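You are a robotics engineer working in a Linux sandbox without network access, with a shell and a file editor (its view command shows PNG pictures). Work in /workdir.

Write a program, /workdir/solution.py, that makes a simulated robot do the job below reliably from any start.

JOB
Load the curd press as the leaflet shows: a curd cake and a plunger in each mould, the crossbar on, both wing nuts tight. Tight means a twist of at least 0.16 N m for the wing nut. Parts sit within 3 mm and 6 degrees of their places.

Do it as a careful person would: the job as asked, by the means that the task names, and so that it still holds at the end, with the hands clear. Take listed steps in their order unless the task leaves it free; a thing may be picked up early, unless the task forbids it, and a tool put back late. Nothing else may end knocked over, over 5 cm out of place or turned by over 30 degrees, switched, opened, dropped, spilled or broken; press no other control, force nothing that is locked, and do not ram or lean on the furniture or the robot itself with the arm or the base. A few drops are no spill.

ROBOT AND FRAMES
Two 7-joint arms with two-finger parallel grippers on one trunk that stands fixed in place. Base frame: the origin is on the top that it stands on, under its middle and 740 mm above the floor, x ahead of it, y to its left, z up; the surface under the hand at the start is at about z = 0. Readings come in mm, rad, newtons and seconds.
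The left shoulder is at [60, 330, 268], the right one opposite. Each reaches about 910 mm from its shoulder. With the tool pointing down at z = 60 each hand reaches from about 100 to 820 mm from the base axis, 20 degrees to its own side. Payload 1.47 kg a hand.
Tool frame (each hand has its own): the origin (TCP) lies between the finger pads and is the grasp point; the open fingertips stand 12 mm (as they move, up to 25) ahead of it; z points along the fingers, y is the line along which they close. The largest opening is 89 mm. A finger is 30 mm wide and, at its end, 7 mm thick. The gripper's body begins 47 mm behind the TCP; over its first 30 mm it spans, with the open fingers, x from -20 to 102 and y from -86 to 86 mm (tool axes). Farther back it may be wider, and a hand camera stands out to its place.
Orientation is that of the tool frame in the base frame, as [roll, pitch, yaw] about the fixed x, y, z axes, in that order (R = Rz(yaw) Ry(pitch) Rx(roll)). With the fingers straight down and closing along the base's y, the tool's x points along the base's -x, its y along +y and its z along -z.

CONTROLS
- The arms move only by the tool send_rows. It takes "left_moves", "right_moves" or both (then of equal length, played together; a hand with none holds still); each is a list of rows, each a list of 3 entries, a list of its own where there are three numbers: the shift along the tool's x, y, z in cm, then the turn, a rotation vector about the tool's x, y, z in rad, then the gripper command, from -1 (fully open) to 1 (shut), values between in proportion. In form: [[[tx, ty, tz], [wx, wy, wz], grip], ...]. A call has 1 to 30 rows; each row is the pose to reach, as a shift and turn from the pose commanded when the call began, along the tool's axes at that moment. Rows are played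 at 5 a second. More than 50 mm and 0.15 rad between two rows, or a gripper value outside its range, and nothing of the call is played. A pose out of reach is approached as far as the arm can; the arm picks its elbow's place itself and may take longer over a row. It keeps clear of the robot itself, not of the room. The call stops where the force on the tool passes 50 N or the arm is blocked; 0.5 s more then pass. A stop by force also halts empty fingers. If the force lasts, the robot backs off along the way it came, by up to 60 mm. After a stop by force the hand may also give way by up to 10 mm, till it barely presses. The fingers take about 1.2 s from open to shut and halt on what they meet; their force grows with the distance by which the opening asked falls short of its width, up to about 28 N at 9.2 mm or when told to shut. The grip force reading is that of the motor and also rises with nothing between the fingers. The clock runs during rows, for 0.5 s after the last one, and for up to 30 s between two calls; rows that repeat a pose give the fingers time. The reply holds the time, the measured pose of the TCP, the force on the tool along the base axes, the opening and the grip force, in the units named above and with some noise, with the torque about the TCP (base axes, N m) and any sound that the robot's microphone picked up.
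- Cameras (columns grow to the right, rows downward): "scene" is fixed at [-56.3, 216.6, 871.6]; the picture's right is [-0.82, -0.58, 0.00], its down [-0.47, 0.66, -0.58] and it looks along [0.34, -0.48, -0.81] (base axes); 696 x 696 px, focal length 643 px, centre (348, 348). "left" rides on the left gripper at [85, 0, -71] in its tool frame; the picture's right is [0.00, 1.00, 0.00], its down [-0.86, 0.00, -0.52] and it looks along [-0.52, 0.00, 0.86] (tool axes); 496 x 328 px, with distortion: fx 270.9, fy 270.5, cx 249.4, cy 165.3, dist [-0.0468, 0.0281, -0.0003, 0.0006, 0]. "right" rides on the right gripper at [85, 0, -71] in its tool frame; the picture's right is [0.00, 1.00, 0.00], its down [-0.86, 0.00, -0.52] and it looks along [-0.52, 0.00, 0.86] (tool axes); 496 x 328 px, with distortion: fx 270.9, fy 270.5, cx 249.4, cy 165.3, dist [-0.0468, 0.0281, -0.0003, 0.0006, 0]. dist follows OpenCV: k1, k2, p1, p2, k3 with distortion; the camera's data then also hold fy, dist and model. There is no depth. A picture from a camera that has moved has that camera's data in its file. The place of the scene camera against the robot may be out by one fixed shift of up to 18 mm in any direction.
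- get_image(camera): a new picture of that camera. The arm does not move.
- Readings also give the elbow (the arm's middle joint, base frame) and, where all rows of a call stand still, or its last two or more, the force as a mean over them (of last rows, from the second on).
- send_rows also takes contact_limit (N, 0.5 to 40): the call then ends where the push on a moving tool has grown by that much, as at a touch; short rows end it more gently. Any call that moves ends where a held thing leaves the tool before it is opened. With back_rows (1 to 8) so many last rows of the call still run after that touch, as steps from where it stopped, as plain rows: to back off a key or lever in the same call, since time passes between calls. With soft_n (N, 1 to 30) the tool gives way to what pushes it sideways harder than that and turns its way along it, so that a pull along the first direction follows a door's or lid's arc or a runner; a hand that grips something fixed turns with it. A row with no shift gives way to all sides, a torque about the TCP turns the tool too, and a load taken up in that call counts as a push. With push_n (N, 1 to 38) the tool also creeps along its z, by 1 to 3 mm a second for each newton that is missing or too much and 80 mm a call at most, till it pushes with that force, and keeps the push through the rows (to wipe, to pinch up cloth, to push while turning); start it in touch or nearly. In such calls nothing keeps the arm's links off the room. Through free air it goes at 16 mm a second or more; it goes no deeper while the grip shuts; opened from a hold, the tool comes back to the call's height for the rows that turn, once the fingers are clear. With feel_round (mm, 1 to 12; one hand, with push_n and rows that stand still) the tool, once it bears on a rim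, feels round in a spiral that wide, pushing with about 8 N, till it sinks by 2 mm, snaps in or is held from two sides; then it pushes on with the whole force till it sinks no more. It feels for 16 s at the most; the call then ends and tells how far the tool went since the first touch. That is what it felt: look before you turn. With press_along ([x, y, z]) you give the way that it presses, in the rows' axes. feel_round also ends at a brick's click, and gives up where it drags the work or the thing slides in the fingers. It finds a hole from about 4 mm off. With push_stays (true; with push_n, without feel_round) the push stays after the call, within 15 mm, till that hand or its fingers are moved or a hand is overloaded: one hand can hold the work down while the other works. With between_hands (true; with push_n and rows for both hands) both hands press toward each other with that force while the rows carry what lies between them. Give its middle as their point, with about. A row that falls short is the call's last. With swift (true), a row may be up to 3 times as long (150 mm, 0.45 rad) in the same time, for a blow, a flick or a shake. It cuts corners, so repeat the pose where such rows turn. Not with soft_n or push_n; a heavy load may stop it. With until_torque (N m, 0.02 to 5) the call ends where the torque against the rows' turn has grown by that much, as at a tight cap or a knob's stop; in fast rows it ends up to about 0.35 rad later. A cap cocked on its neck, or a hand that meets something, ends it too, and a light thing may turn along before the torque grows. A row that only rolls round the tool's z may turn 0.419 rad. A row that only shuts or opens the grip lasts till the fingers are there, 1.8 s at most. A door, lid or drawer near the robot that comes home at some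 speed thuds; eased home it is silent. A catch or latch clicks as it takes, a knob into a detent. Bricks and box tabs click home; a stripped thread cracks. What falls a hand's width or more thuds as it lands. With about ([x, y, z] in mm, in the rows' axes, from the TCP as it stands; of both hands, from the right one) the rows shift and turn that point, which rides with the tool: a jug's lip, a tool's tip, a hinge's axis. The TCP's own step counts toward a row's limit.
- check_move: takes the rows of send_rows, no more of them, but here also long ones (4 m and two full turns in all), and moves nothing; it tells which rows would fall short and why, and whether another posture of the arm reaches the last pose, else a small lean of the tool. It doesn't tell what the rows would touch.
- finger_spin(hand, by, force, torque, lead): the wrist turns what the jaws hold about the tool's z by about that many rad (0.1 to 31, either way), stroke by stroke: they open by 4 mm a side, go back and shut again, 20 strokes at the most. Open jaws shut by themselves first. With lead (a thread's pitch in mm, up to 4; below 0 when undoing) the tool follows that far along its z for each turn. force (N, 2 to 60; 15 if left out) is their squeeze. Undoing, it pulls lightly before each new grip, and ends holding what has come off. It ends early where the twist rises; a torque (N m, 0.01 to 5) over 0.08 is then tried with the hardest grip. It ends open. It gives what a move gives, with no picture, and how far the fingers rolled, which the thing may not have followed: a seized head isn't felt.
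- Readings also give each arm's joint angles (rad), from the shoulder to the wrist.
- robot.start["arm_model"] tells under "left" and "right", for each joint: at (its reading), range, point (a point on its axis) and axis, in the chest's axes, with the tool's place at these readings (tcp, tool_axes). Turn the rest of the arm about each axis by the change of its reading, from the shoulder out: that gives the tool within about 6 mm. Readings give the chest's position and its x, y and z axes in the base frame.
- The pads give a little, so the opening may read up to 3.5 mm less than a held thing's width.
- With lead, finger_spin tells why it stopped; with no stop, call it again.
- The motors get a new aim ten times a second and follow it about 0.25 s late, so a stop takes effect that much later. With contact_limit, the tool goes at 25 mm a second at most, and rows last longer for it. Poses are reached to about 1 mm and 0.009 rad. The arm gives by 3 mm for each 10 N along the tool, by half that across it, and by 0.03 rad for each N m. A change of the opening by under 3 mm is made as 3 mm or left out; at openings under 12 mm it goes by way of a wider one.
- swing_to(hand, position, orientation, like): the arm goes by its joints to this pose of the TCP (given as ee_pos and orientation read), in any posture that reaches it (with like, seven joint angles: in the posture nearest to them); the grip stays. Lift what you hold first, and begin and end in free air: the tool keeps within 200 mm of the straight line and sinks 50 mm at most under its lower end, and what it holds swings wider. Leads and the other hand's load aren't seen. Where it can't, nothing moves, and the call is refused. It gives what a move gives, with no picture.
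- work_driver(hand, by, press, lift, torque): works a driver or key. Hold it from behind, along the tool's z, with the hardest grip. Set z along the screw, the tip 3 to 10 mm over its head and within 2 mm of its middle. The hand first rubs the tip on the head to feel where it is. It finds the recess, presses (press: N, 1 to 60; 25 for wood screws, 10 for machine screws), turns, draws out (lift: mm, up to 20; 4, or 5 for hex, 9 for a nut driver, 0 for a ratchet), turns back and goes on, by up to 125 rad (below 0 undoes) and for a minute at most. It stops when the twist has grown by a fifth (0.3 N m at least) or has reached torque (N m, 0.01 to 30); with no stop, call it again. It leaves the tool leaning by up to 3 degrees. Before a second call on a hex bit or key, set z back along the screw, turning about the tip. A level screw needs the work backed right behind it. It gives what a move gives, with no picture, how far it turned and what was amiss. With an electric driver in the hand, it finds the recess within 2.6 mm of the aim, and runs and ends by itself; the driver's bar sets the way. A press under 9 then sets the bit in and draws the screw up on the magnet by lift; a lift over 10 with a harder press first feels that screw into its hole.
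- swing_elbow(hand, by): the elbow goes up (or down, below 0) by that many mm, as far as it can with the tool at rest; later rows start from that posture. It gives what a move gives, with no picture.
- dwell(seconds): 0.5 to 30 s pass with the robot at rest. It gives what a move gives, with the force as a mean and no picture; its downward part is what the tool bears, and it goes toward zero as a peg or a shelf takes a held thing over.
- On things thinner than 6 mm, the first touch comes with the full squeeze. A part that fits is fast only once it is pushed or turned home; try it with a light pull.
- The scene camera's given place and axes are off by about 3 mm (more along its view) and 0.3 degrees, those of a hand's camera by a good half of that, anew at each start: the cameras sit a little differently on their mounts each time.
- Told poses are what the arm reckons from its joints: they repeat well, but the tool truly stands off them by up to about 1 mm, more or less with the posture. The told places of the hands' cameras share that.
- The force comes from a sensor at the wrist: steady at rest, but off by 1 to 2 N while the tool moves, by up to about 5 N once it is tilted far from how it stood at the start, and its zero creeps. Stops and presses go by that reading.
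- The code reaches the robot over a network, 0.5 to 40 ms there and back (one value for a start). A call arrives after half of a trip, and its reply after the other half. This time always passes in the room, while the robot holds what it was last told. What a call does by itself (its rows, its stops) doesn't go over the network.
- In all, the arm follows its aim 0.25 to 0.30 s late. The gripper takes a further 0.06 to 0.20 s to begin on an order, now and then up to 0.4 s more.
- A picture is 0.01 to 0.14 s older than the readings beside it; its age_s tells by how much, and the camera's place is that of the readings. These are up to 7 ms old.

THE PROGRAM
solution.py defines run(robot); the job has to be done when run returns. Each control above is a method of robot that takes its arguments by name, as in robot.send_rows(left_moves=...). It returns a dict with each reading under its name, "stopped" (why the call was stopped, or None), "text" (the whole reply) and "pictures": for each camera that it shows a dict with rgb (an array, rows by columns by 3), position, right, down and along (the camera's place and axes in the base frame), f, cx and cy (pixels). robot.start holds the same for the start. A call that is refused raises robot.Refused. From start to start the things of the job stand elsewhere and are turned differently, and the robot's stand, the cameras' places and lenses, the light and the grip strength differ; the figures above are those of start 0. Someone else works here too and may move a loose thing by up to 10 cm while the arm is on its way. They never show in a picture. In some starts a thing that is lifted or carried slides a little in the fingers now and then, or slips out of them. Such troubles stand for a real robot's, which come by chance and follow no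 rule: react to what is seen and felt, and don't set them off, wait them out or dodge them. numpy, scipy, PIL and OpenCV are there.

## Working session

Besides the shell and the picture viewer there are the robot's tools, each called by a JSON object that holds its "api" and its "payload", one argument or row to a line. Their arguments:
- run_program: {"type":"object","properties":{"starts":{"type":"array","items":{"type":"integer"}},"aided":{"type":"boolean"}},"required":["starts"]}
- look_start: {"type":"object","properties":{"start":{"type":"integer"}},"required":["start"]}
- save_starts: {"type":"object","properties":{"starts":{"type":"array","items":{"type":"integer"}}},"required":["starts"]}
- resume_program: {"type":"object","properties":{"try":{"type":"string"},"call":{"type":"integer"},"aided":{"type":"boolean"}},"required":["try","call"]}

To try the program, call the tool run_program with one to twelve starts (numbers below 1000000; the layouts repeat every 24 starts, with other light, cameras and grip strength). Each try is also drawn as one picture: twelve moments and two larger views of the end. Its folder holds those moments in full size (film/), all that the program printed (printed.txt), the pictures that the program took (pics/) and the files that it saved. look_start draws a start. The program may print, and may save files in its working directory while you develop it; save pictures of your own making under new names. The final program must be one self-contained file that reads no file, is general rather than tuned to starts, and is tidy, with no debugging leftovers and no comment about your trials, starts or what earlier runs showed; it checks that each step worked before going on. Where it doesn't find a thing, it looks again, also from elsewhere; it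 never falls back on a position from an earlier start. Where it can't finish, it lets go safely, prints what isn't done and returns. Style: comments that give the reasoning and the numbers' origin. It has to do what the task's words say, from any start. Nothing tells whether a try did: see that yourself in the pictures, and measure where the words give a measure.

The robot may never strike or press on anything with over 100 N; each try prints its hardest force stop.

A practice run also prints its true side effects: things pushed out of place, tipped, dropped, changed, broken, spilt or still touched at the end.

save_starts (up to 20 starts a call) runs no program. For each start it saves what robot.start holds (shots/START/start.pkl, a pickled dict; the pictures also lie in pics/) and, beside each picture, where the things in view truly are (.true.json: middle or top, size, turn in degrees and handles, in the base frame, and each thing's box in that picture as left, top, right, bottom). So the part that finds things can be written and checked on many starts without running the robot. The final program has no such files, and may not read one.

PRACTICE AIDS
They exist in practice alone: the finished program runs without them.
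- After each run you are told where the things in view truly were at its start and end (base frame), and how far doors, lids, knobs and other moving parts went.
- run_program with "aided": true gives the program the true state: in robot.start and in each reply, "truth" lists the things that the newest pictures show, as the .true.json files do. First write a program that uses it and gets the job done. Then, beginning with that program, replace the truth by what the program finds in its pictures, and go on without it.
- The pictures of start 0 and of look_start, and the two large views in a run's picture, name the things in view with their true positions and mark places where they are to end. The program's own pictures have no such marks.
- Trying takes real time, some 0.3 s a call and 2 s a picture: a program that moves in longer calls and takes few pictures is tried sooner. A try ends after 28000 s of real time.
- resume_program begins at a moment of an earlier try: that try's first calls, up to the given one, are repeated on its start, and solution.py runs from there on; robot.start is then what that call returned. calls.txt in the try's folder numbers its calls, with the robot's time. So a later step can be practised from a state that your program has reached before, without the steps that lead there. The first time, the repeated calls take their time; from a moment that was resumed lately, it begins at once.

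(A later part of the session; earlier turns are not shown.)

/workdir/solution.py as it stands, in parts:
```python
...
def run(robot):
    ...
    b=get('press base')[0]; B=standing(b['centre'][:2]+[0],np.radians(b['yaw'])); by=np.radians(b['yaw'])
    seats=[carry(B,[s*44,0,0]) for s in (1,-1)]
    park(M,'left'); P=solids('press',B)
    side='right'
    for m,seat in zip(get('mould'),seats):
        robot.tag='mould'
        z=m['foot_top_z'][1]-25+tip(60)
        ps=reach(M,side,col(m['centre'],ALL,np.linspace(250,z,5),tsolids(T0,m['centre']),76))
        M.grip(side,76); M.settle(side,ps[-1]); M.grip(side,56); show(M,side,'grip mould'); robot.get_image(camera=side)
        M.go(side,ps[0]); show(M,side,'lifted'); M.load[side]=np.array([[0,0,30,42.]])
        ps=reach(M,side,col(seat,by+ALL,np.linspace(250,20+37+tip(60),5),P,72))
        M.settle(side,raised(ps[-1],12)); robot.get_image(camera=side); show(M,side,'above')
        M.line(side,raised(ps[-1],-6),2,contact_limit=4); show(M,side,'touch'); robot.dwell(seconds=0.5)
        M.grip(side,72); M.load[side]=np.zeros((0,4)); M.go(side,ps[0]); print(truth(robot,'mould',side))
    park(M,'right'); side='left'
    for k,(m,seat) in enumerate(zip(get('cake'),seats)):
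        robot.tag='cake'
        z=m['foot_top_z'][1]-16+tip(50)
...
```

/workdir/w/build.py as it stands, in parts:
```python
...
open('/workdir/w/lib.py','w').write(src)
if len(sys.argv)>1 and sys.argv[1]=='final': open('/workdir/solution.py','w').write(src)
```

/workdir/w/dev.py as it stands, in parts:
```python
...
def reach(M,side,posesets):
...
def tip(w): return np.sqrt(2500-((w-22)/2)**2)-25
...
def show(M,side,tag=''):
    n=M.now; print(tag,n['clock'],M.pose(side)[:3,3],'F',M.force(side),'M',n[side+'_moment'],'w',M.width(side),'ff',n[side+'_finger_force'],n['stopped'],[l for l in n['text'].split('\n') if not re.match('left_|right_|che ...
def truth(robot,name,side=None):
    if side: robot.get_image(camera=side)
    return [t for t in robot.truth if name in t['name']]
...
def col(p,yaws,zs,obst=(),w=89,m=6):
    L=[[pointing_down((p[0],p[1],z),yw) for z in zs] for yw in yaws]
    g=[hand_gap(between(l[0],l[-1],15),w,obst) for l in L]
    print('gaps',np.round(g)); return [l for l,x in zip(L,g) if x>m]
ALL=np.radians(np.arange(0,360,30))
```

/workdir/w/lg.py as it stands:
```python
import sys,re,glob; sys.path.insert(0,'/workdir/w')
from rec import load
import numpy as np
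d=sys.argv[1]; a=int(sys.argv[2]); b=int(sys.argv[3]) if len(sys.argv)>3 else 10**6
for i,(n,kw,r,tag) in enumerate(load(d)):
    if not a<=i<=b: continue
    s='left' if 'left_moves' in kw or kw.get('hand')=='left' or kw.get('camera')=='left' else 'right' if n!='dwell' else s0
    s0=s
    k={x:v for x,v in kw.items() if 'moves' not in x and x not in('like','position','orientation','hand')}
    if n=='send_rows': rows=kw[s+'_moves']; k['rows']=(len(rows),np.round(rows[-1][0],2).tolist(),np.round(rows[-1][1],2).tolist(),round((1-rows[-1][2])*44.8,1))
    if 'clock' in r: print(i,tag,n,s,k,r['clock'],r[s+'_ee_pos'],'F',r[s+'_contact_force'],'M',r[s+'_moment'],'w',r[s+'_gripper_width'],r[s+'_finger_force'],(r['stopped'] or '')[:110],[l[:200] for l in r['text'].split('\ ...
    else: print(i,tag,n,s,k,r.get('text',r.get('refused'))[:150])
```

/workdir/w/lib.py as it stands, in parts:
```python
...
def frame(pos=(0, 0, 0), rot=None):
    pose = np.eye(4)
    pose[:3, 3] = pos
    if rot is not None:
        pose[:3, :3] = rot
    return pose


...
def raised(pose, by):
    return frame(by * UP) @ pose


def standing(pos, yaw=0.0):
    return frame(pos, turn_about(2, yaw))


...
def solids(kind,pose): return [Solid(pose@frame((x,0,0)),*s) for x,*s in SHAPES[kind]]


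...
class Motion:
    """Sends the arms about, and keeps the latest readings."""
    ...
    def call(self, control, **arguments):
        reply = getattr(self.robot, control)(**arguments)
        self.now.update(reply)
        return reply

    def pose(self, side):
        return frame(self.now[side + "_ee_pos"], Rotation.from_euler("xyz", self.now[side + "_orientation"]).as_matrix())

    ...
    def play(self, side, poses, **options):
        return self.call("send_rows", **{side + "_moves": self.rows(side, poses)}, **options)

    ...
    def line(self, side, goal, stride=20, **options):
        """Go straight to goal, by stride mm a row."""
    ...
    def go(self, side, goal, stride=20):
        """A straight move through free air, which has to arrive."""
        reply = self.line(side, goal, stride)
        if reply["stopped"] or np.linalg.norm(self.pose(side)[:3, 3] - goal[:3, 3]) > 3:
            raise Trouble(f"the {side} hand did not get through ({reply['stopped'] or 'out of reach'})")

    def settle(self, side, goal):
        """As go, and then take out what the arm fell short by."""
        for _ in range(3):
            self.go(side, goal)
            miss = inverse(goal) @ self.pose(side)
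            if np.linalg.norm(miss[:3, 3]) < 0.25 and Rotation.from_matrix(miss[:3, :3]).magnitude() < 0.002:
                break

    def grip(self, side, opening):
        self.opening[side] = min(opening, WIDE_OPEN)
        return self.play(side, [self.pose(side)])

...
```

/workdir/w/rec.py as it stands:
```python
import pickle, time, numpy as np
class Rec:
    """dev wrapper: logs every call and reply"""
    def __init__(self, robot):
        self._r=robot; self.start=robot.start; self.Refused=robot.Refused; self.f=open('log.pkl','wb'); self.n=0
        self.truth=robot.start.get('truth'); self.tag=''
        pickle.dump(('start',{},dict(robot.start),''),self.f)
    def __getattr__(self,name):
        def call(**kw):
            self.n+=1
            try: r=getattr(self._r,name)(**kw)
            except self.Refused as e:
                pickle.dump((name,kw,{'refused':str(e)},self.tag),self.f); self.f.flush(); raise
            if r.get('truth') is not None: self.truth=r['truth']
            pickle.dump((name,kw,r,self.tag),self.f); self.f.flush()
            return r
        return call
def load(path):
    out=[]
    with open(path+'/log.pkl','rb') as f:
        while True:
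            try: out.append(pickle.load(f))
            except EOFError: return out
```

View /workdir/w/a.png

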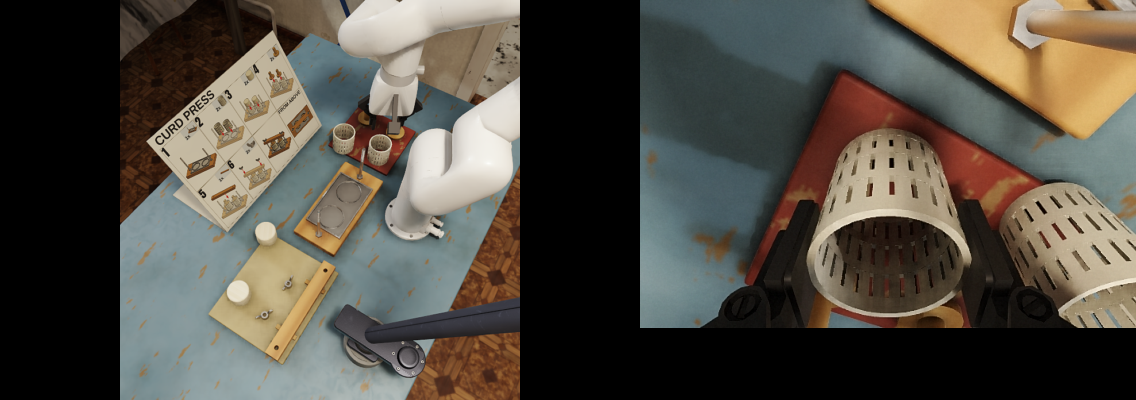

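```bash
cd /workdir; python3 - <<'EOF'
s=open('solution.py').read()
s=s.replace("""        M.grip(side,76); M.settle(side,ps[-1]); M.grip(side,56); show(M,side,'grip mould'); robot.get_image(camera=side)
        M.go(side,ps[0]); show(M,side,'lifted'); M.load""","""        if seat is seats[0]:
            def st(t): print(t,M.pose(side)[:3,3]-ps[0][:3,3],1000*Rotation.from_matrix(M.pose(side)[:3,:3]@ps[0][:3,:3].T).as_rotvec())
            st('swing'); M.call('dwell',seconds=1); st('dwell')
            for d in [(0.3,0,0)]*4+[(-0.3,0,0)]*4+[(0,.3,0)]*3+[(0,-.3,0)]*3+[(0,0,-20),(0,0,-2),(0,0,-2),(0,0,4),(0,0,20)]:
                M.play(side,[frame(d)@M.pose(side)]); st(str(d))
            M.call('dwell',seconds=1); st('dwell')
        for att in range(3):
          try:
            M.grip(side,76); M.go(side,ps[-1]); M.grip(side,52); show(M,side,'grip mould'); robot.get_image(camera=side)
            M.go(side,raised(ps[-1],60),6); M.go(side,ps[0]); break
          except Trouble as e: print(e); show(M,side,'lost'); print(truth(robot,'mould',side))
        show(M,side,'lifted'); M.load""")
open('solution.py','w').write(s)
EOF
```

```text
(no output)
```

{"api": "run_program", "payload": {
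  "starts": [1],
  "aided": true
}}

```text
start 1: the program crashed; ended at 100 s after 79 calls; force stops 0; side effects: curd cake1 is still touched; picture: runs/012_start1/film.png
truly, at the start (base frame, mm): curd press base middle [225.0, -255.0, 75.0], turned -90.0 degrees; slotted curd mould middle [218.0, -450.0, 41.0], turned 0.0 degrees; curd cake middle [332.0, -84.0, 31.0], turned 167.0 degrees; wooden plunger middle [218.0, -548.0, 36.0], turned 0.0 degrees; slotted curd mould middle [321.0, -429.0, 41.0], turned -97.0 degrees; curd cake middle [295.0, 68.0, 31.0], turned 48.0 degrees; wooden plunger middle [312.0, -548.0, 36.0], turned 0.0 degrees; press crossbar middle [157.0, 17.0, 27.0], turned -89.0 degrees; wing nut middle [221.0, 74.0, 21.0], turned -122.0 degrees; wing nut middle [218.0, -13.0, 21.0], turned -89.0 degrees; curd press leaflet middle [516.0, -255.0, 133.0], turned -92.0 degrees; cream dairy board middle [233.0, 19.0, 9.0], turned -179.0 degrees; red painted board middle [265.0, -500.0, 5.0], turned 0.0 degrees
truly, at the end (base frame, mm): curd press base middle [225.0, -255.0, 75.0], turned -90.0 degrees; slotted curd mould middle [225.0, -298.0, 57.0], turned 120.0 degrees; curd cake middle [332.0, -85.0, 92.0], turned 170.0 degrees; wooden plunger middle [218.0, -548.0, 36.0], turned 0.0 degrees; slotted curd mould middle [224.0, -212.0, 57.0], turned -36.0 degrees; curd cake middle [295.0, 68.0, 31.0], turned 48.0 degrees; wooden plunger middle [312.0, -548.0, 36.0], turned 0.0 degrees; press crossbar middle [157.0, 17.0, 27.0], turned -89.0 degrees; wing nut middle [221.0, 74.0, 21.0], turned -122.0 degrees; wing nut middle [218.0, -13.0, 21.0], turned -89.0 degrees; cream dairy board middle [233.0, 19.0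, 9.0], turned -179.0 degrees; curd press leaflet middle [516.0, -255.0, 133.0], turned -92.0 degrees; red painted board middle [265.0, -500.0, 5.0], turned 0.0 degrees
0.02, -0.04, 0.0] w 58.9 ff 27.2 None []
lifted 62.6 [ 320.4 -428.8  250.3] F [ 0.2 -0.2 -0.1] M [0.02, 0.02, 0.0] w 58.9 ff 26.7 None []
gaps [ 8. 12.  3. -0. -0. 12. 15. 12. -0. -0.  3. 12.]
above 68.0 [ 224.3 -211.2   90.4] F [-0.2 -0.2  0.1] M [0.03, -0.04, -0.01] w 58.9 ff 27.2 None []
touch 69.6 [ 224.6 -210.8   83.6] F [-0.3 -0.1  0.9] M [0.03, -0.03, 0.0] w 58.9 ff 27.0 stopped in row 6 (right hand): the force on the tool changed by as much as was asked; the commanded pose now lies on the row's line, as far along as the tool got ["stopped in row 6 (right hand): the force on the tool changed by as much as was asked; the commanded pose now lies on the row's line, as far along as the tool got"]
[{'name': 'slotted curd mould', 'centre': [225.0, -298.0, 57.0], 'size': [60.0, 60.0, 62.0], 'yaw': 120.0, 'tilt': 0, 'foot_top_z': [26.0, 88.0]}, {'name': 'slotted curd mould', 'centre': [224.0, -212.0, 57.0], 'size': [60.0, 60.0, 62.0], 'yaw': -36.0, 'tilt': 0, 'foot_top_z': [26.0, 88.0]}]
park right (np.float64(2.30311111162564), array([ 1.9 ,  0.52, -2.67,  1.88,  0.23,  1.73,  0.79]), np.float64(52.025312055172634))
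gaps [39. 56. 55. 38. 32. 32. 39. 14. 41. 38. 32. 32.]
grip cake 54 93.2 [332.3 -84.6  59.4] F [ 0.1 -0.2  0.2] M [0.04, 0.03, -0.01] w 54.1 ff 0.0 None []
  dwell 94.3 [332.3 -84.6  59.4] F [ 0.1 -0.4  0. ] M [0.07, 0.02, -0.01] w 54.1 ff 0.0 None []
grip cake 51 95.0 [332.2 -84.4  59.4] F [-0.3  0.2  0.2] M [0.03, 0.01, -0.01] w 50.9 ff 0.3 None []
  dwell 96.0 [332.3 -84.5  59.4] F [-0.2  0.2  0.2] M [0.05, 0.03, -0.01] w 50.9 ff 0.2 None []
grip cake 48 98.0 [332.3 -84.5  59.7] F [-0.2 -0.1  1.1] M [0.03, -0.01, -0.01] w 47.2 ff 1.6 None []
  dwell 99.1 [332.3 -84.5  59.7] F [ 0.  -0.3  1.1] M [0.05, 0.0, -0.01] w 47.2 ff 1.9 None []
Traceback (most recent call last):
  File "solution.py", line 42, in run
    M.go(side,ps[0]); show(M,side,'lifted'); print(truth(robot,'cake',side)); M.load[side]=np.array([[0,0,28,33.]])
    ~~~~^^^^^^^^^^^^
  File "/workdir/w/lib.py", line 341, in go
    raise Trouble(f"the {side} hand did not get through ({reply['stopped'] or 'out of reach'})")
lib.Trouble: the left hand did not get through (stopped in row 4 (left hand): the held thing left the tool; the commanded pose is now the measured one)
```

```bash
cd /workdir; cut -c1-330 $(ls -d runs/* | tail -1)/printed.txt | sed -e "s/'size': [^]]*], //g; s/'name': //g; s/, 'box': [^]]*]//g" | head -52
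```

```text
park left (np.float64(0.5896423383772504), array([ 0.19, -0.44, -0.13,  1.88, -0.06,  1.7 , -1.51]), np.float64(139.76476549627495))
gaps [ 9. 30. 25. -2. 23. 28.  9. 33. 32. 23. 23. 28.]
swing [0.2 0.3 0.3] [-2.67 -3.38  1.61]
dwell [0.4 0.  0.4] [-0.93 -2.38  1.61]
(0.3, 0, 0) [0.4 0.  0.4] [-0.93 -2.38  1.61]
(0.3, 0, 0) [0.4 0.  0.4] [-0.93 -2.38  1.61]
(0.3, 0, 0) [0.4 0.  0.4] [-0.93 -2.38  1.61]
(0.3, 0, 0) [ 1.7 -0.3  0.4] [ 0.8  -1.38  1.6 ]
(-0.3, 0, 0) [ 1.7 -0.3  0.4] [-0.93 -2.38  1.61]
(-0.3, 0, 0) [0.5 0.  0.2] [ 0.07 -4.11  1.61]
(-0.3, 0, 0) [0.5 0.  0.2] [-0.93 -2.38  1.61]
(-0.3, 0, 0) [0.5 0.  0.2] [-0.93 -2.38  1.61]
(0, 0.3, 0) [0.5 0.  0.2] [-0.93 -2.38  1.61]
(0, 0.3, 0) [-0.5  0.8  0.3] [-0.93 -2.38  1.61]
(0, 0.3, 0) [-0.5  0.8  0.3] [-0.93 -2.38  1.61]
(0, -0.3, 0) [-0.5  0.8  0.3] [-0.93 -2.38  1.61]
(0, -0.3, 0) [-0.5  0.8  0.3] [-0.93 -2.38  1.61]
(0, -0.3, 0) [ 0.4 -0.2  0.3] [-0.93 -2.38  1.61]
(0, 0, -20) [ -0.1   0.1 -20.4] [ 0.8  -1.38  1.6 ]
(0, 0, -2) [ -0.4  -0.1 -22. ] [-0.93 -2.38  1.61]
(0, 0, -2) [ -0.2   0.1 -24.1] [ 0.8  -1.38  1.6 ]
(0, 0, 4) [ -0.3   0.  -20. ] [ 0.07 -4.11  1.61]
(0, 0, 20) [-0.6  0.1  0. ] [ 0.07 -4.11  1.61]
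dwell [-0.6  0.1 -0.3] [-0.93 -2.38  1.61]
grip mould 33.6 [ 218.3 -450.2   68.7] F [-0.2 -0.1  0.8] M [0.08, -0.02, 0.0] w 59.2 ff 27.1 None []
lifted 38.1 [ 218.  -449.5  250.5] F [-0.3 -0.1 -0.2] M [0.01, -0.06, 0.0] w 59.2 ff 27.4 None []
gaps [15. 12. -0. -0.  3. 12.  8. 12.  3. -0. -0. 12.]
above 44.0 [ 225.  -299.1   90.4] F [ 0.  -0.3 -0.3] M [0.04, -0.01, 0.01] w 59.2 ff 27.5 None []
touch 45.7 [ 225.  -298.9   84.5] F [-0.1 -0.2  0.8] M [0.0, -0.01, -0.01] w 59.2 ff 27.0 stopped in row 5 (right hand): the force on the tool changed by as much as was asked; the commanded pose now lies on the row's line, as far along as the tool got ["stopped in row 5 (right hand): the force on the tool changed by as much as w
[{'slotted curd mould', 'centre': [225.0, -298.0, 57.0], 'yaw': 120.0, 'tilt': 0, 'foot_top_z': [26.0, 88.0]}, {'slotted curd mould', 'centre': [321.0, -429.0, 41.0], 'yaw': -97.0, 'tilt': 0, 'foot_top_z': [10.0, 72.0]}]
gaps [39. 37. 32. 23. 23.  8. 39. 37. 32. 23. 23. 37.]
grip mould 58.1 [ 321.3 -428.    69.2] F [-0.2  0.1  0.1] M [-0.02, -0.04, 0.0] w 58.9 ff 27.2 None []
lifted 62.6 [ 320.4 -428.8  250.3] F [ 0.2 -0.2 -0.1] M [0.02, 0.02, 0.0] w 58.9 ff 26.7 None []
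gaps [ 8. 12.  3. -0. -0. 12. 15. 12. -0. -0.  3. 12.]
above 68.0 [ 224.3 -211.2   90.4] F [-0.2 -0.2  0.1] M [0.03, -0.04, -0.01] w 58.9 ff 27.2 None []
touch 69.6 [ 224.6 -210.8   83.6] F [-0.3 -0.1  0.9] M [0.03, -0.03, 0.0] w 58.9 ff 27.0 stopped in row 6 (right hand): the force on the tool changed by as much as was asked; the commanded pose now lies on the row's line, as far along as the tool got ["stopped in row 6 (right hand): the force on the tool changed by as much as wa
[{'slotted curd mould', 'centre': [225.0, -298.0, 57.0], 'yaw': 120.0, 'tilt': 0, 'foot_top_z': [26.0, 88.0]}, {'slotted curd mould', 'centre': [224.0, -212.0, 57.0], 'yaw': -36.0, 'tilt': 0, 'foot_top_z': [26.0, 88.0]}]
park right (np.float64(2.30311111162564), array([ 1.9 ,  0.52, -2.67,  1.88,  0.23,  1.73,  0.79]), np.float64(52.025312055172634))
gaps [39. 56. 55. 38. 32. 32. 39. 14. 41. 38. 32. 32.]
grip cake 54 93.2 [332.3 -84.6  59.4] F [ 0.1 -0.2  0.2] M [0.04, 0.03, -0.01] w 54.1 ff 0.0 None []
  dwell 94.3 [332.3 -84.6  59.4] F [ 0.1 -0.4  0. ] M [0.07, 0.02, -0.01] w 54.1 ff 0.0 None []
grip cake 51 95.0 [332.2 -84.4  59.4] F [-0.3  0.2  0.2] M [0.03, 0.01, -0.01] w 50.9 ff 0.3 None []
  dwell 96.0 [332.3 -84.5  59.4] F [-0.2  0.2  0.2] M [0.05, 0.03, -0.01] w 50.9 ff 0.2 None []
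grip cake 48 98.0 [332.3 -84.5  59.7] F [-0.2 -0.1  1.1] M [0.03, -0.01, -0.01] w 47.2 ff 1.6 None []
  dwell 99.1 [332.3 -84.5  59.7] F [ 0.  -0.3  1.1] M [0.05, 0.0, -0.01] w 47.2 ff 1.9 None []
Traceback (most recent call last):
  File "solution.py", line 42, in run
    M.go(side,ps[0]); show(M,side,'lifted'); print(truth(robot,'cake',side)); M.load[side]=np.array([[0,0,28,33.]])
```

```bash
cd /workdir; python3 w/lg.py runs/012_start1 70 | cut -c1-260; cat > solution.py <<'EOF'
import sys; sys.path.insert(0,'/workdir/w')
from dev import *
def run(robot):
    robot=Rec(robot); 
    if 'arm_model' not in robot.start:
        import pickle; robot.start['arm_model']=pickle.load(open('/workdir/shots/0/start.pkl','rb'))['arm_model']; print('no arm model')
    M=Motion(robot); side='left'; robot.tag='cake'
    show(M,side,'start'); p0=M.pose(side)
    for w in (51,48,45,42,39):
        M.grip(side,w); M.call('dwell',seconds=0.5); show(M,side,f'grip {w}')
        if M.now['left_finger_force']>4: break
    robot.get_image(camera=side)
    M.line(side,raised(p0,60),6); show(M,side,'lift'); print(truth(robot,'cake',side))
    M.line(side,raised(p0,170),20); show(M,side,'lift'); print(truth(robot,'cake',side))
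    M.load[side]=np.array([[0,0,28,33.]])
    B=standing((225,-255,0),-np.pi/2); by=-np.pi/2
    ps=reach(M,side,col((225,-298),by+ALL,np.linspace(230,90+tip(45),5),solids('press',B),62))
    M.go(side,raised(ps[-1],32)); robot.get_image(camera=side); show(M,side,'above')
    M.line(side,ps[-1],3,contact_limit=3); show(M,side,'in')
    M.grip(side,60); show(M,side,'open'); M.load[side]=np.zeros((0,4)); M.go(side,ps[0]); print(truth(robot,'cake',side))
    ps=reach(M,side,col((295,68),ALL,np.linspace(230,36+tip(50),5),[],66))
    M.grip(side,66); M.go(side,ps[-1])
    for w in (46,43,40,37,34):
        M.grip(side,w); M.call('dwell',seconds=0.5); show(M,side,f'grip {w}'); 
        if M.now['left_finger_force']>8: break
    robot.get_image(camera=side)
    M.grip(side,66); M.go(side,ps[0]); print(truth(robot,'cake',side))
EOF
```

```text
70 cake send_rows left {'rows': (1, [-0.11, 0.02, 0.06], [0.0, 0.0, -0.0], 66.0)} 91.2 [332.3, -83.5, 58.3] F [0.0, -0.1, 0.4] M [0.03, -0.01, 0.01] w 65.9 0.2  
71 cake send_rows left {'rows': (1, [0.05, -0.03, -0.07], [-0.0, -0.01, -0.0], 66.0)} 92.1 [332.3, -84.6, 59.5] F [0.2, -0.3, 0.1] M [0.07, 0.04, 0.0] w 65.9 0.0  
72 cake send_rows left {'rows': (1, [0.0, 0.0, 0.0], [0.0, 0.0, 0.0], 54.0)} 93.2 [332.3, -84.6, 59.4] F [0.1, -0.2, 0.2] M [0.04, 0.03, -0.01] w 54.1 0.0  
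73 cake dwell left {'seconds': 0.5} 94.3 [332.3, -84.6, 59.4] F [0.1, -0.4, 0.0] M [0.07, 0.02, -0.01] w 54.1 0.0  
74 cake send_rows left {'rows': (1, [0.0, 0.0, 0.0], [0.0, 0.0, 0.0], 51.0)} 95.0 [332.2, -84.4, 59.4] F [-0.3, 0.2, 0.2] M [0.03, 0.01, -0.01] w 50.9 0.3  
75 cake dwell left {'seconds': 0.5} 96.0 [332.3, -84.5, 59.4] F [-0.2, 0.2, 0.2] M [0.05, 0.03, -0.01] w 50.9 0.2  
76 cake send_rows left {'rows': (1, [0.0, 0.0, 0.0], [0.0, 0.0, 0.0], 48.0)} 98.0 [332.3, -84.5, 59.7] F [-0.2, -0.1, 1.1] M [0.03, -0.01, -0.01] w 47.2 1.6  
77 cake dwell left {'seconds': 0.5} 99.1 [332.3, -84.5, 59.7] F [0.0, -0.3, 1.1] M [0.05, 0.0, -0.01] w 47.2 1.9  
78 cake get_image left {'camera': 'left'} taken
79 cake send_rows left {'rows': (9, [-0.03, 0.07, -17.03], [0.0, 0.0, -0.0], 48.0)} 100.5 [331.3, -84.8, 125.2] F [0.2, -0.3, -0.9] M [0.06, 0.05, 0.0] w 46.7 1.5 stopped in row 4 (left hand): the held thing left the tool; the commanded pose is now the measure
```

{"api": "resume_program", "payload": {
  "try": "012_start1",
  "call": 71,
  "aided": true
}}

```text
start 1: the program crashed; ended at 107 s after 13 calls; force stops 0; side effects: curd cake1 is still touched; picture: runs/013_start1/film.png
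truly, at the start (base frame, mm): curd press base middle [225.0, -255.0, 75.0], turned -90.0 degrees; slotted curd mould middle [218.0, -450.0, 41.0], turned 0.0 degrees; curd cake middle [332.0, -84.0, 31.0], turned 167.0 degrees; wooden plunger middle [218.0, -548.0, 36.0], turned 0.0 degrees; slotted curd mould middle [321.0, -429.0, 41.0], turned -97.0 degrees; curd cake middle [295.0, 68.0, 31.0], turned 48.0 degrees; wooden plunger middle [312.0, -548.0, 36.0], turned 0.0 degrees; press crossbar middle [157.0, 17.0, 27.0], turned -89.0 degrees; wing nut middle [221.0, 74.0, 21.0], turned -122.0 degrees; wing nut middle [218.0, -13.0, 21.0], turned -89.0 degrees; curd press leaflet middle [516.0, -255.0, 133.0], turned -92.0 degrees; cream dairy board middle [233.0, 19.0, 9.0], turned -179.0 degrees; red painted board middle [265.0, -500.0, 5.0], turned 0.0 degrees
truly, at the end (base frame, mm): curd press base middle [225.0, -255.0, 75.0], turned -90.0 degrees; slotted curd mould middle [225.0, -298.0, 57.0], turned 120.0 degrees; curd cake middle [332.0, -83.0, 199.0], turned 172.0 degrees; wooden plunger middle [218.0, -548.0, 36.0], turned 0.0 degrees; slotted curd mould middle [224.0, -212.0, 57.0], turned -36.0 degrees; curd cake middle [295.0, 67.0, 31.0], turned 48.0 degrees; wooden plunger middle [312.0, -548.0, 36.0], turned 0.0 degrees; press crossbar middle [157.0, 17.0, 27.0], turned -89.0 degrees; wing nut middle [221.0, 74.0, 21.0], turned -122.0 degrees; wing nut middle [218.0, -13.0, 21.0], turned -89.0 degrees; cream dairy board middle [233.0, 19.0, 9.0], turned -179.0 degrees; curd press leaflet middle [516.0, -255.0, 133.0], turned -92.0 degrees; red painted board middle [265.0, -500.0, 5.0], turned 0.0 degrees
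start 92.1 [331.9 -84.6  59.5] F [ 0.2 -0.3  0.1] M [0.07, 0.04, 0.0] w 65.9 ff 0.0 None []
grip 51 95.0 [331.8 -84.5  59.5] F [-0.1  0.3  0.2] M [0.07, 0.04, 0.0] w 51.2 ff 0.4 None []
grip 48 97.3 [331.8 -84.5  59.8] F [ 0.1 -0.5  0.9] M [0.08, 0.01, 0.0] w 47.2 ff 1.8 None []
grip 45 99.9 [332.3 -85.3  60.3] F [-0.4 -0.4  0.4] M [0.07, -0.07, -0.01] w 41.3 ff 0.1 None []
grip 42 103.0 [332.4 -85.3  60. ] F [-0.2  0.2  0.1] M [0.0, -0.01, 0.0] w 43.2 ff 4.6 None []
lift 105.6 [332.  -84.5 119.4] F [ 0.   0.  -0.7] M [0.0, -0.01, -0.01] w 42.9 ff 4.5 None []
[{'name': 'curd cake', 'centre': [332.0, -85.0, 89.0], 'size': [50.0, 50.0, 42.0], 'yaw': 172.0, 'tilt': 0, 'foot_top_z': [68.0, 110.0]}, {'name': 'curd cake', 'centre': [295.0, 67.0, 31.0], 'size': [50.0, 50.0, 42.0], 'yaw': 48.0, 'tilt': 0, 'foot_top_z': [10.0, 52.0]}]
lift 107.3 [332.1 -82.8 230.1] F [-0.2 -0.1 -1.3] M [0.02, -0.03, 0.01] w 42.9 ff 4.1 None []
[{'name': 'curd cake', 'centre': [332.0, -83.0, 199.0], 'size': [50.0, 50.0, 42.0], 'yaw': 172.0, 'tilt': 0, 'foot_top_z': [178.0, 221.0]}, {'name': 'curd cake', 'centre': [295.0, 67.0, 31.0], 'size': [50.0, 50.0, 42.0], 'yaw': 48.0, 'tilt': 0, 'foot_top_z': [10.0, 52.0]}]
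gaps [25. 18. 11. -1. 11. 26. 33. 26. 11. -1. 11. 18.]
unreachable left [ 225.   -298.    113.66]
Traceback (most recent call last):
  File "solution.py", line 18, in run
    M.go(side,raised(ps[-1],32)); robot.get_image(camera=side); show(M,side,'above')
                     ~~^^^^
TypeError: 'NoneType' object is not subscriptable
```

```bash
cd /workdir; ls; ls src w runs; wc -l src/*.py; cat src/a_head.py src/b_arm.py
```

```text
pics
runs
shots
solution.py
src
start0
w
runs:
003_start13
004_start0
005_start24
006_start0
007_start1
008_start9
009_start1
009_start16
009_start7
010_start1
011_start1
012_start1
013_start1

src:
a_head.py
b_arm.py
c_things.py
f_motion.py

w:
__pycache__
a.png
build.py
caps.py
dev.py
k.py
kin0.py
lg.py
lib.py
m0.png
m1.png
m2.png
m3.png
ov.py
ov2.py
ov3.py
rec.py
rect.py
sheet.py
t1.py
   73 src/a_head.py
  143 src/b_arm.py
   52 src/c_things.py
  182 src/f_motion.py
  450 total
"""Load the curd press: moulds, curd cakes, plungers, crossbar, wing nuts.

Lengths are in mm and angles in rad, in the base frame unless a name says otherwise.
"""
import itertools

import cv2
import numpy as np
from scipy import ndimage
from scipy.spatial.transform import Rotation

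UP = np.array([0.0, 0.0, 1.0])


def unit(v):
    return v / np.maximum(np.linalg.norm(v, axis=-1, keepdims=True), 1e-9)


def wrap(angle, period=2 * np.pi):
    return (angle + period / 2) % period - period / 2


def turn(rotvec):
    return Rotation.from_rotvec(rotvec).as_matrix()


def turn_about(axis, angle):
    """Rotation matrices about x (0), y (1) or z (2), one for each angle."""
    angle = np.asarray(angle, float)
    i, j = (axis + 1) % 3, (axis + 2) % 3
    rot = np.zeros(angle.shape + (3, 3))
    rot[..., axis, axis] = 1
    rot[..., i, i] = rot[..., j, j] = np.cos(angle)
    rot[..., j, i] = np.sin(angle)
    rot[..., i, j] = -np.sin(angle)
    return rot


def frame(pos=(0, 0, 0), rot=None):
    pose = np.eye(4)
    pose[:3, 3] = pos
    if rot is not None:
        pose[:3, :3] = rot
    return pose


def inverse(pose):
    return frame(-pose[:3, :3].T @ pose[:3, 3], pose[:3, :3].T)


def carry(pose, points):
    return np.asarray(points) @ pose[:3, :3].T + pose[:3, 3]


def raised(pose, by):
    return frame(by * UP) @ pose


def standing(pos, yaw=0.0):
    return frame(pos, turn_about(2, yaw))


def pointing_down(pos, yaw):
    """A tool pose with the fingers down and the tool's x (the camera's side) at the bearing yaw."""
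    return frame(pos, turn_about(2, yaw) @ np.diag([1.0, -1.0, -1.0]))


def yaw_of(pose):
    return np.arctan2(pose[1, 0], pose[0, 0])


def tilt_of(pose):
    return np.arccos(min(1.0, abs(pose[2, 2])))


# ---------------------------------------------------------------- the arms' geometry

# robot.start["arm_model"] with all joints at zero, measured from the shoulder: the arm then stands
# upright, joints 1, 3, 5, 7 turn about z and the others about y. The left arm is the right one's mirror image.
PIVOTS = np.array([[0, 0, 0], [0, 0, 0], [0, 0, 293], [52.5, 0, 293],
                   [-25, 0, 635.5], [-25, 0, 635.5], [-101, 0, 732.5]])
TOOL_AT_ZERO = frame((-101, 0, 882.3), np.diag([-1.0, -1.0, 1.0]))

# The right arm's outline as capsules (link, end, end, radius), measured in pictures of the arm.
LINK_CAPSULES = [
    (0, (0, 0, -260), (0, 0, -113), 48), (1, (0, 0, -113), (0, 0, 0), 48), (1, (0, -8, 0), (0, 60, 0), 52),
    (2, (0, 82, -12), (0, 82, 105), 50), (2, (0, 80, 105), (0, 0, 110), 46), (2, (0, 0, 110), (0, 0, 200), 46),
    (3, (0, 0, 200), (52, 20, 293), 46), (3, (52, 25, 293), (52, -50, 293), 46),
    (4, (52, -70, 293), (-25, -70, 375), 44), (4, (-25, -70, 385), (-25, 0, 385), 42),
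    (4, (-25, 0, 385), (-25, 0, 510), 42), (5, (-25, 0, 510), (-25, -60, 625), 40),
    (6, (-25, -55, 635), (-25, 15, 635), 42), (6, (-101, 0, 620), (-101, 0, 715), 44)]
# The same for the hand, in tool axes: body, the box on its back, camera, knuckles and open fingers.
HAND_CAPSULES = [
    ((3, -20, -125), (3, 20, -125), 38), ((4, -25, -78), (4, 25, -78), 34), ((-42, 0, -108), (-42, 0, -90), 20),
    ((55, 0, -110), (93, 0, -82), 20), ((0, 70, -62), (0, 46, -2), 18), ((0, -70, -62), (0, -46, -2), 18)]
# The camera mast between the arms, with its foot and bracket.
MAST_CAPSULES = [((0, 0, 20), (0, 0, 70), 48), ((50, 0, 105), (-90, 0, 105), 32),
                 ((3, 0, 120), (-170, 0, 750), 24), ((-110, 0, 810), (-170, 0, 810), 70)]


def balls(a, b, radius):
    """A capsule as a row of spheres (x, y, z, radius)."""
    count = int(np.ceil(np.linalg.norm(np.subtract(b, a)) / (0.9 * radius))) + 1
    return np.c_[np.linspace(a, b, count), np.full(count, radius)]


def gap_between(a, b):
    """The least gap between two sets of spheres, for each of the postures along the first axis."""
    pa, pb = a[..., :3], b[..., :3]
    square = (pa ** 2).sum(-1)[..., :, None] + (pb ** 2).sum(-1)[..., None, :] - 2 * pa @ np.swapaxes(pb, -1, -2)
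    return (np.sqrt(np.maximum(square, 0)) - a[..., :, None, 3] - b[..., None, :, 3]).min((-1, -2))


MAST = np.vstack([balls(*capsule) for capsule in MAST_CAPSULES])


class Arm:
    """Forward and inverse kinematics of one arm, and the room that it takes up."""

    def __init__(self, side, start):
        model = start["arm_model"][side]
        self.sense = np.array([-1 if side == "left" and i % 2 == 0 else 1 for i in range(7)])
        self.shoulder = np.add(start["chest position"], model["point"][0])
        self.low, self.high = np.transpose(model["range"])
        rows = [(link, ball * (1, self.sense[0], 1, 1)) for link, *shape in LINK_CAPSULES for ball in balls(*shape)]
        rows += [(7, np.r_[carry(TOOL_AT_ZERO, ball[:3]), ball[3]]) for shape in HAND_CAPSULES for ball in balls(*shape)]
        self.link = np.array([link for link, _ in rows])
        self.shape = np.array([ball for _, ball in rows])

    def links(self, q):
        """Rotation and shift of links 0 to 7 for postures q (n by 7)."""
        q = np.atleast_2d(q) * self.sense
        rots = [np.tile(np.eye(3), (len(q), 1, 1))]
        shifts = [np.tile(self.shoulder, (len(q), 1))]
        for i, pivot in enumerate(PIVOTS):
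            rots.append(rots[-1] @ turn_about(1 if i % 2 else 2, q[:, i]))
            shifts.append(shifts[-1] + (rots[-2] - rots[-1]) @ pivot)
        return np.stack(rots, 1), np.stack(shifts, 1)

    def tool(self, q):
        rots, shifts = self.links(q)
        poses = np.tile(np.eye(4), (len(rots), 1, 1))
        poses[:, :3, :3], poses[:, :3, 3] = rots[:, 7], shifts[:, 7]
        return poses @ TOOL_AT_ZERO

    def spheres(self, q):
        rots, shifts = self.links(q)
        centres = np.einsum("nsij,sj->nsi", rots[:, self.link], self.shape[:, :3]) + shifts[:, self.link]
        return np.concatenate([centres, np.broadcast_to(self.shape[:, 3:], centres.shape[:2] + (1,))], -1)

    def own_gap(self, spheres):
        """The gap from the hand and wrist to the arm's own column and upper arm, and from the arm to the mast."""
        link = self.link
        return np.minimum.reduce([gap_between(spheres[:, link >= 6], spheres[:, link <= 2]),
                                  gap_between(spheres[:, link == 4], spheres[:, link == 0]),
                                  gap_between(spheres[:, link == 7], spheres[:, link == 3]),
                                  gap_between(spheres[:, link >= 3], MAST)])

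    def stop_gap(self, q):
        return np.minimum(q - self.low, self.high - q).min(-1)

    def postures(self, pose, step=0.06):
        """All postures that put the tool at pose, with joint 7 tried in steps.

        Joint 7 fixes the wrist's centre, its distance from the shoulder fixes the elbow's bend, and the
        elbow must swivel to where the forearm is square to the axis of joint 6.
        """
        q7 = np.arange(self.low[6], self.high[6], step)
        rot6 = pose[:3, :3] @ TOOL_AT_ZERO[:3, :3].T @ turn_about(2, -q7)
        reach = pose[:3, 3] + rot6 @ (PIVOTS[5] - TOOL_AT_ZERO[:3, 3]) - self.shoulder
        upper, fore = PIVOTS[3], PIVOTS[4] - PIVOTS[3]
        bend = ((reach ** 2).sum(1) - upper @ upper - fore @ fore) / (2 * np.linalg.norm(upper) * np.linalg.norm(fore))
        q4 = np.arctan2(upper[0], upper[2]) - np.arctan2(fore[0], fore[2]) + np.arccos(np.clip(bend, -1, 1))
        rot4 = turn_about(1, q4)
        line = unit(upper + rot4 @ fore)
        normal = np.cross([0, 1, 0], line)
        way, axis6 = unit(reach), rot6[:, :, 1]
        along = (way * axis6).sum(1)
        aside = axis6 - along[:, None] * way
        swivel = -(rot4[:, :, 2] * line).sum(1) * along / (
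            (rot4[:, :, 2] * normal).sum(1) * np.linalg.norm(aside, axis=1) + 1e-12)
        valid = (abs(bend) < 1) & (abs(swivel) < 1)
        cos = np.clip(swivel, -1, 1)[:, None]
        found = []
        for side, flip in itertools.product((1, -1), (1, -1)):
            out = cos * unit(aside) + side * np.sqrt(1 - cos ** 2) * np.cross(way, unit(aside))
            rot3 = np.stack([way, out, np.cross(way, out)], 2) @ np.stack([line, normal, np.cross(line, normal)], 1)
            wrist = np.swapaxes(rot3 @ rot4, 1, 2) @ rot6
            found.append(np.c_[np.arctan2(flip * rot3[:, 1, 2], flip * rot3[:, 0, 2]),
                               flip * np.arccos(np.clip(rot3[:, 2, 2], -1, 1)),
                               np.arctan2(flip * rot3[:, 2, 1], -flip * rot3[:, 2, 0]), q4,
                               np.arctan2(-wrist[:, 0, 1], wrist[:, 1, 1]),
                               np.arctan2(-wrist[:, 2, 0], wrist[:, 2, 2]), q7][valid] * self.sense)
        q = np.vstack(found)
        return q[self.stop_gap(q) > 0]

    def follow(self, q, poses):
        """Postures (poses by n by 7) that lead from each of q through the poses with the least joint motion,
        and whether each got there."""
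        q, path, arrived = np.array(q, float, ndmin=2), [], True
        axes = np.array([[0, i % 2, 1 - i % 2] for i in range(7)]) * self.sense[:, None]
        for pose in poses:
            for _ in range(4):
                rots, shifts = self.links(q)
                tip = rots[:, 7] @ TOOL_AT_ZERO[:3, 3] + shifts[:, 7]
                spin = np.einsum("nkij,kj->nki", rots[:, :7], axes)
                pivot = np.einsum("nkij,kj->nki", rots[:, :7], PIVOTS) + shifts[:, :7]
                # 300 mm, a link's length, makes shifts and turns comparable.
                jac = np.concatenate([np.cross(spin, tip[:, None] - pivot) / 300, spin], 2)
                left = pose[:3, :3] @ np.swapaxes(rots[:, 7] @ TOOL_AT_ZERO[:3, :3], 1, 2)
                error = np.c_[(pose[:3, 3] - tip) / 300, Rotation.from_matrix(left).as_rotvec()]
                move = jac @ np.linalg.solve(np.swapaxes(jac, 1, 2) @ jac + 1e-4 * np.eye(6), error[..., None])
                q = q + np.clip(move[..., 0], -0.3, 0.3)
            arrived = arrived & (abs(error).max(1) < 0.003)
            path.append(q)
        return np.array(path), arrived
```

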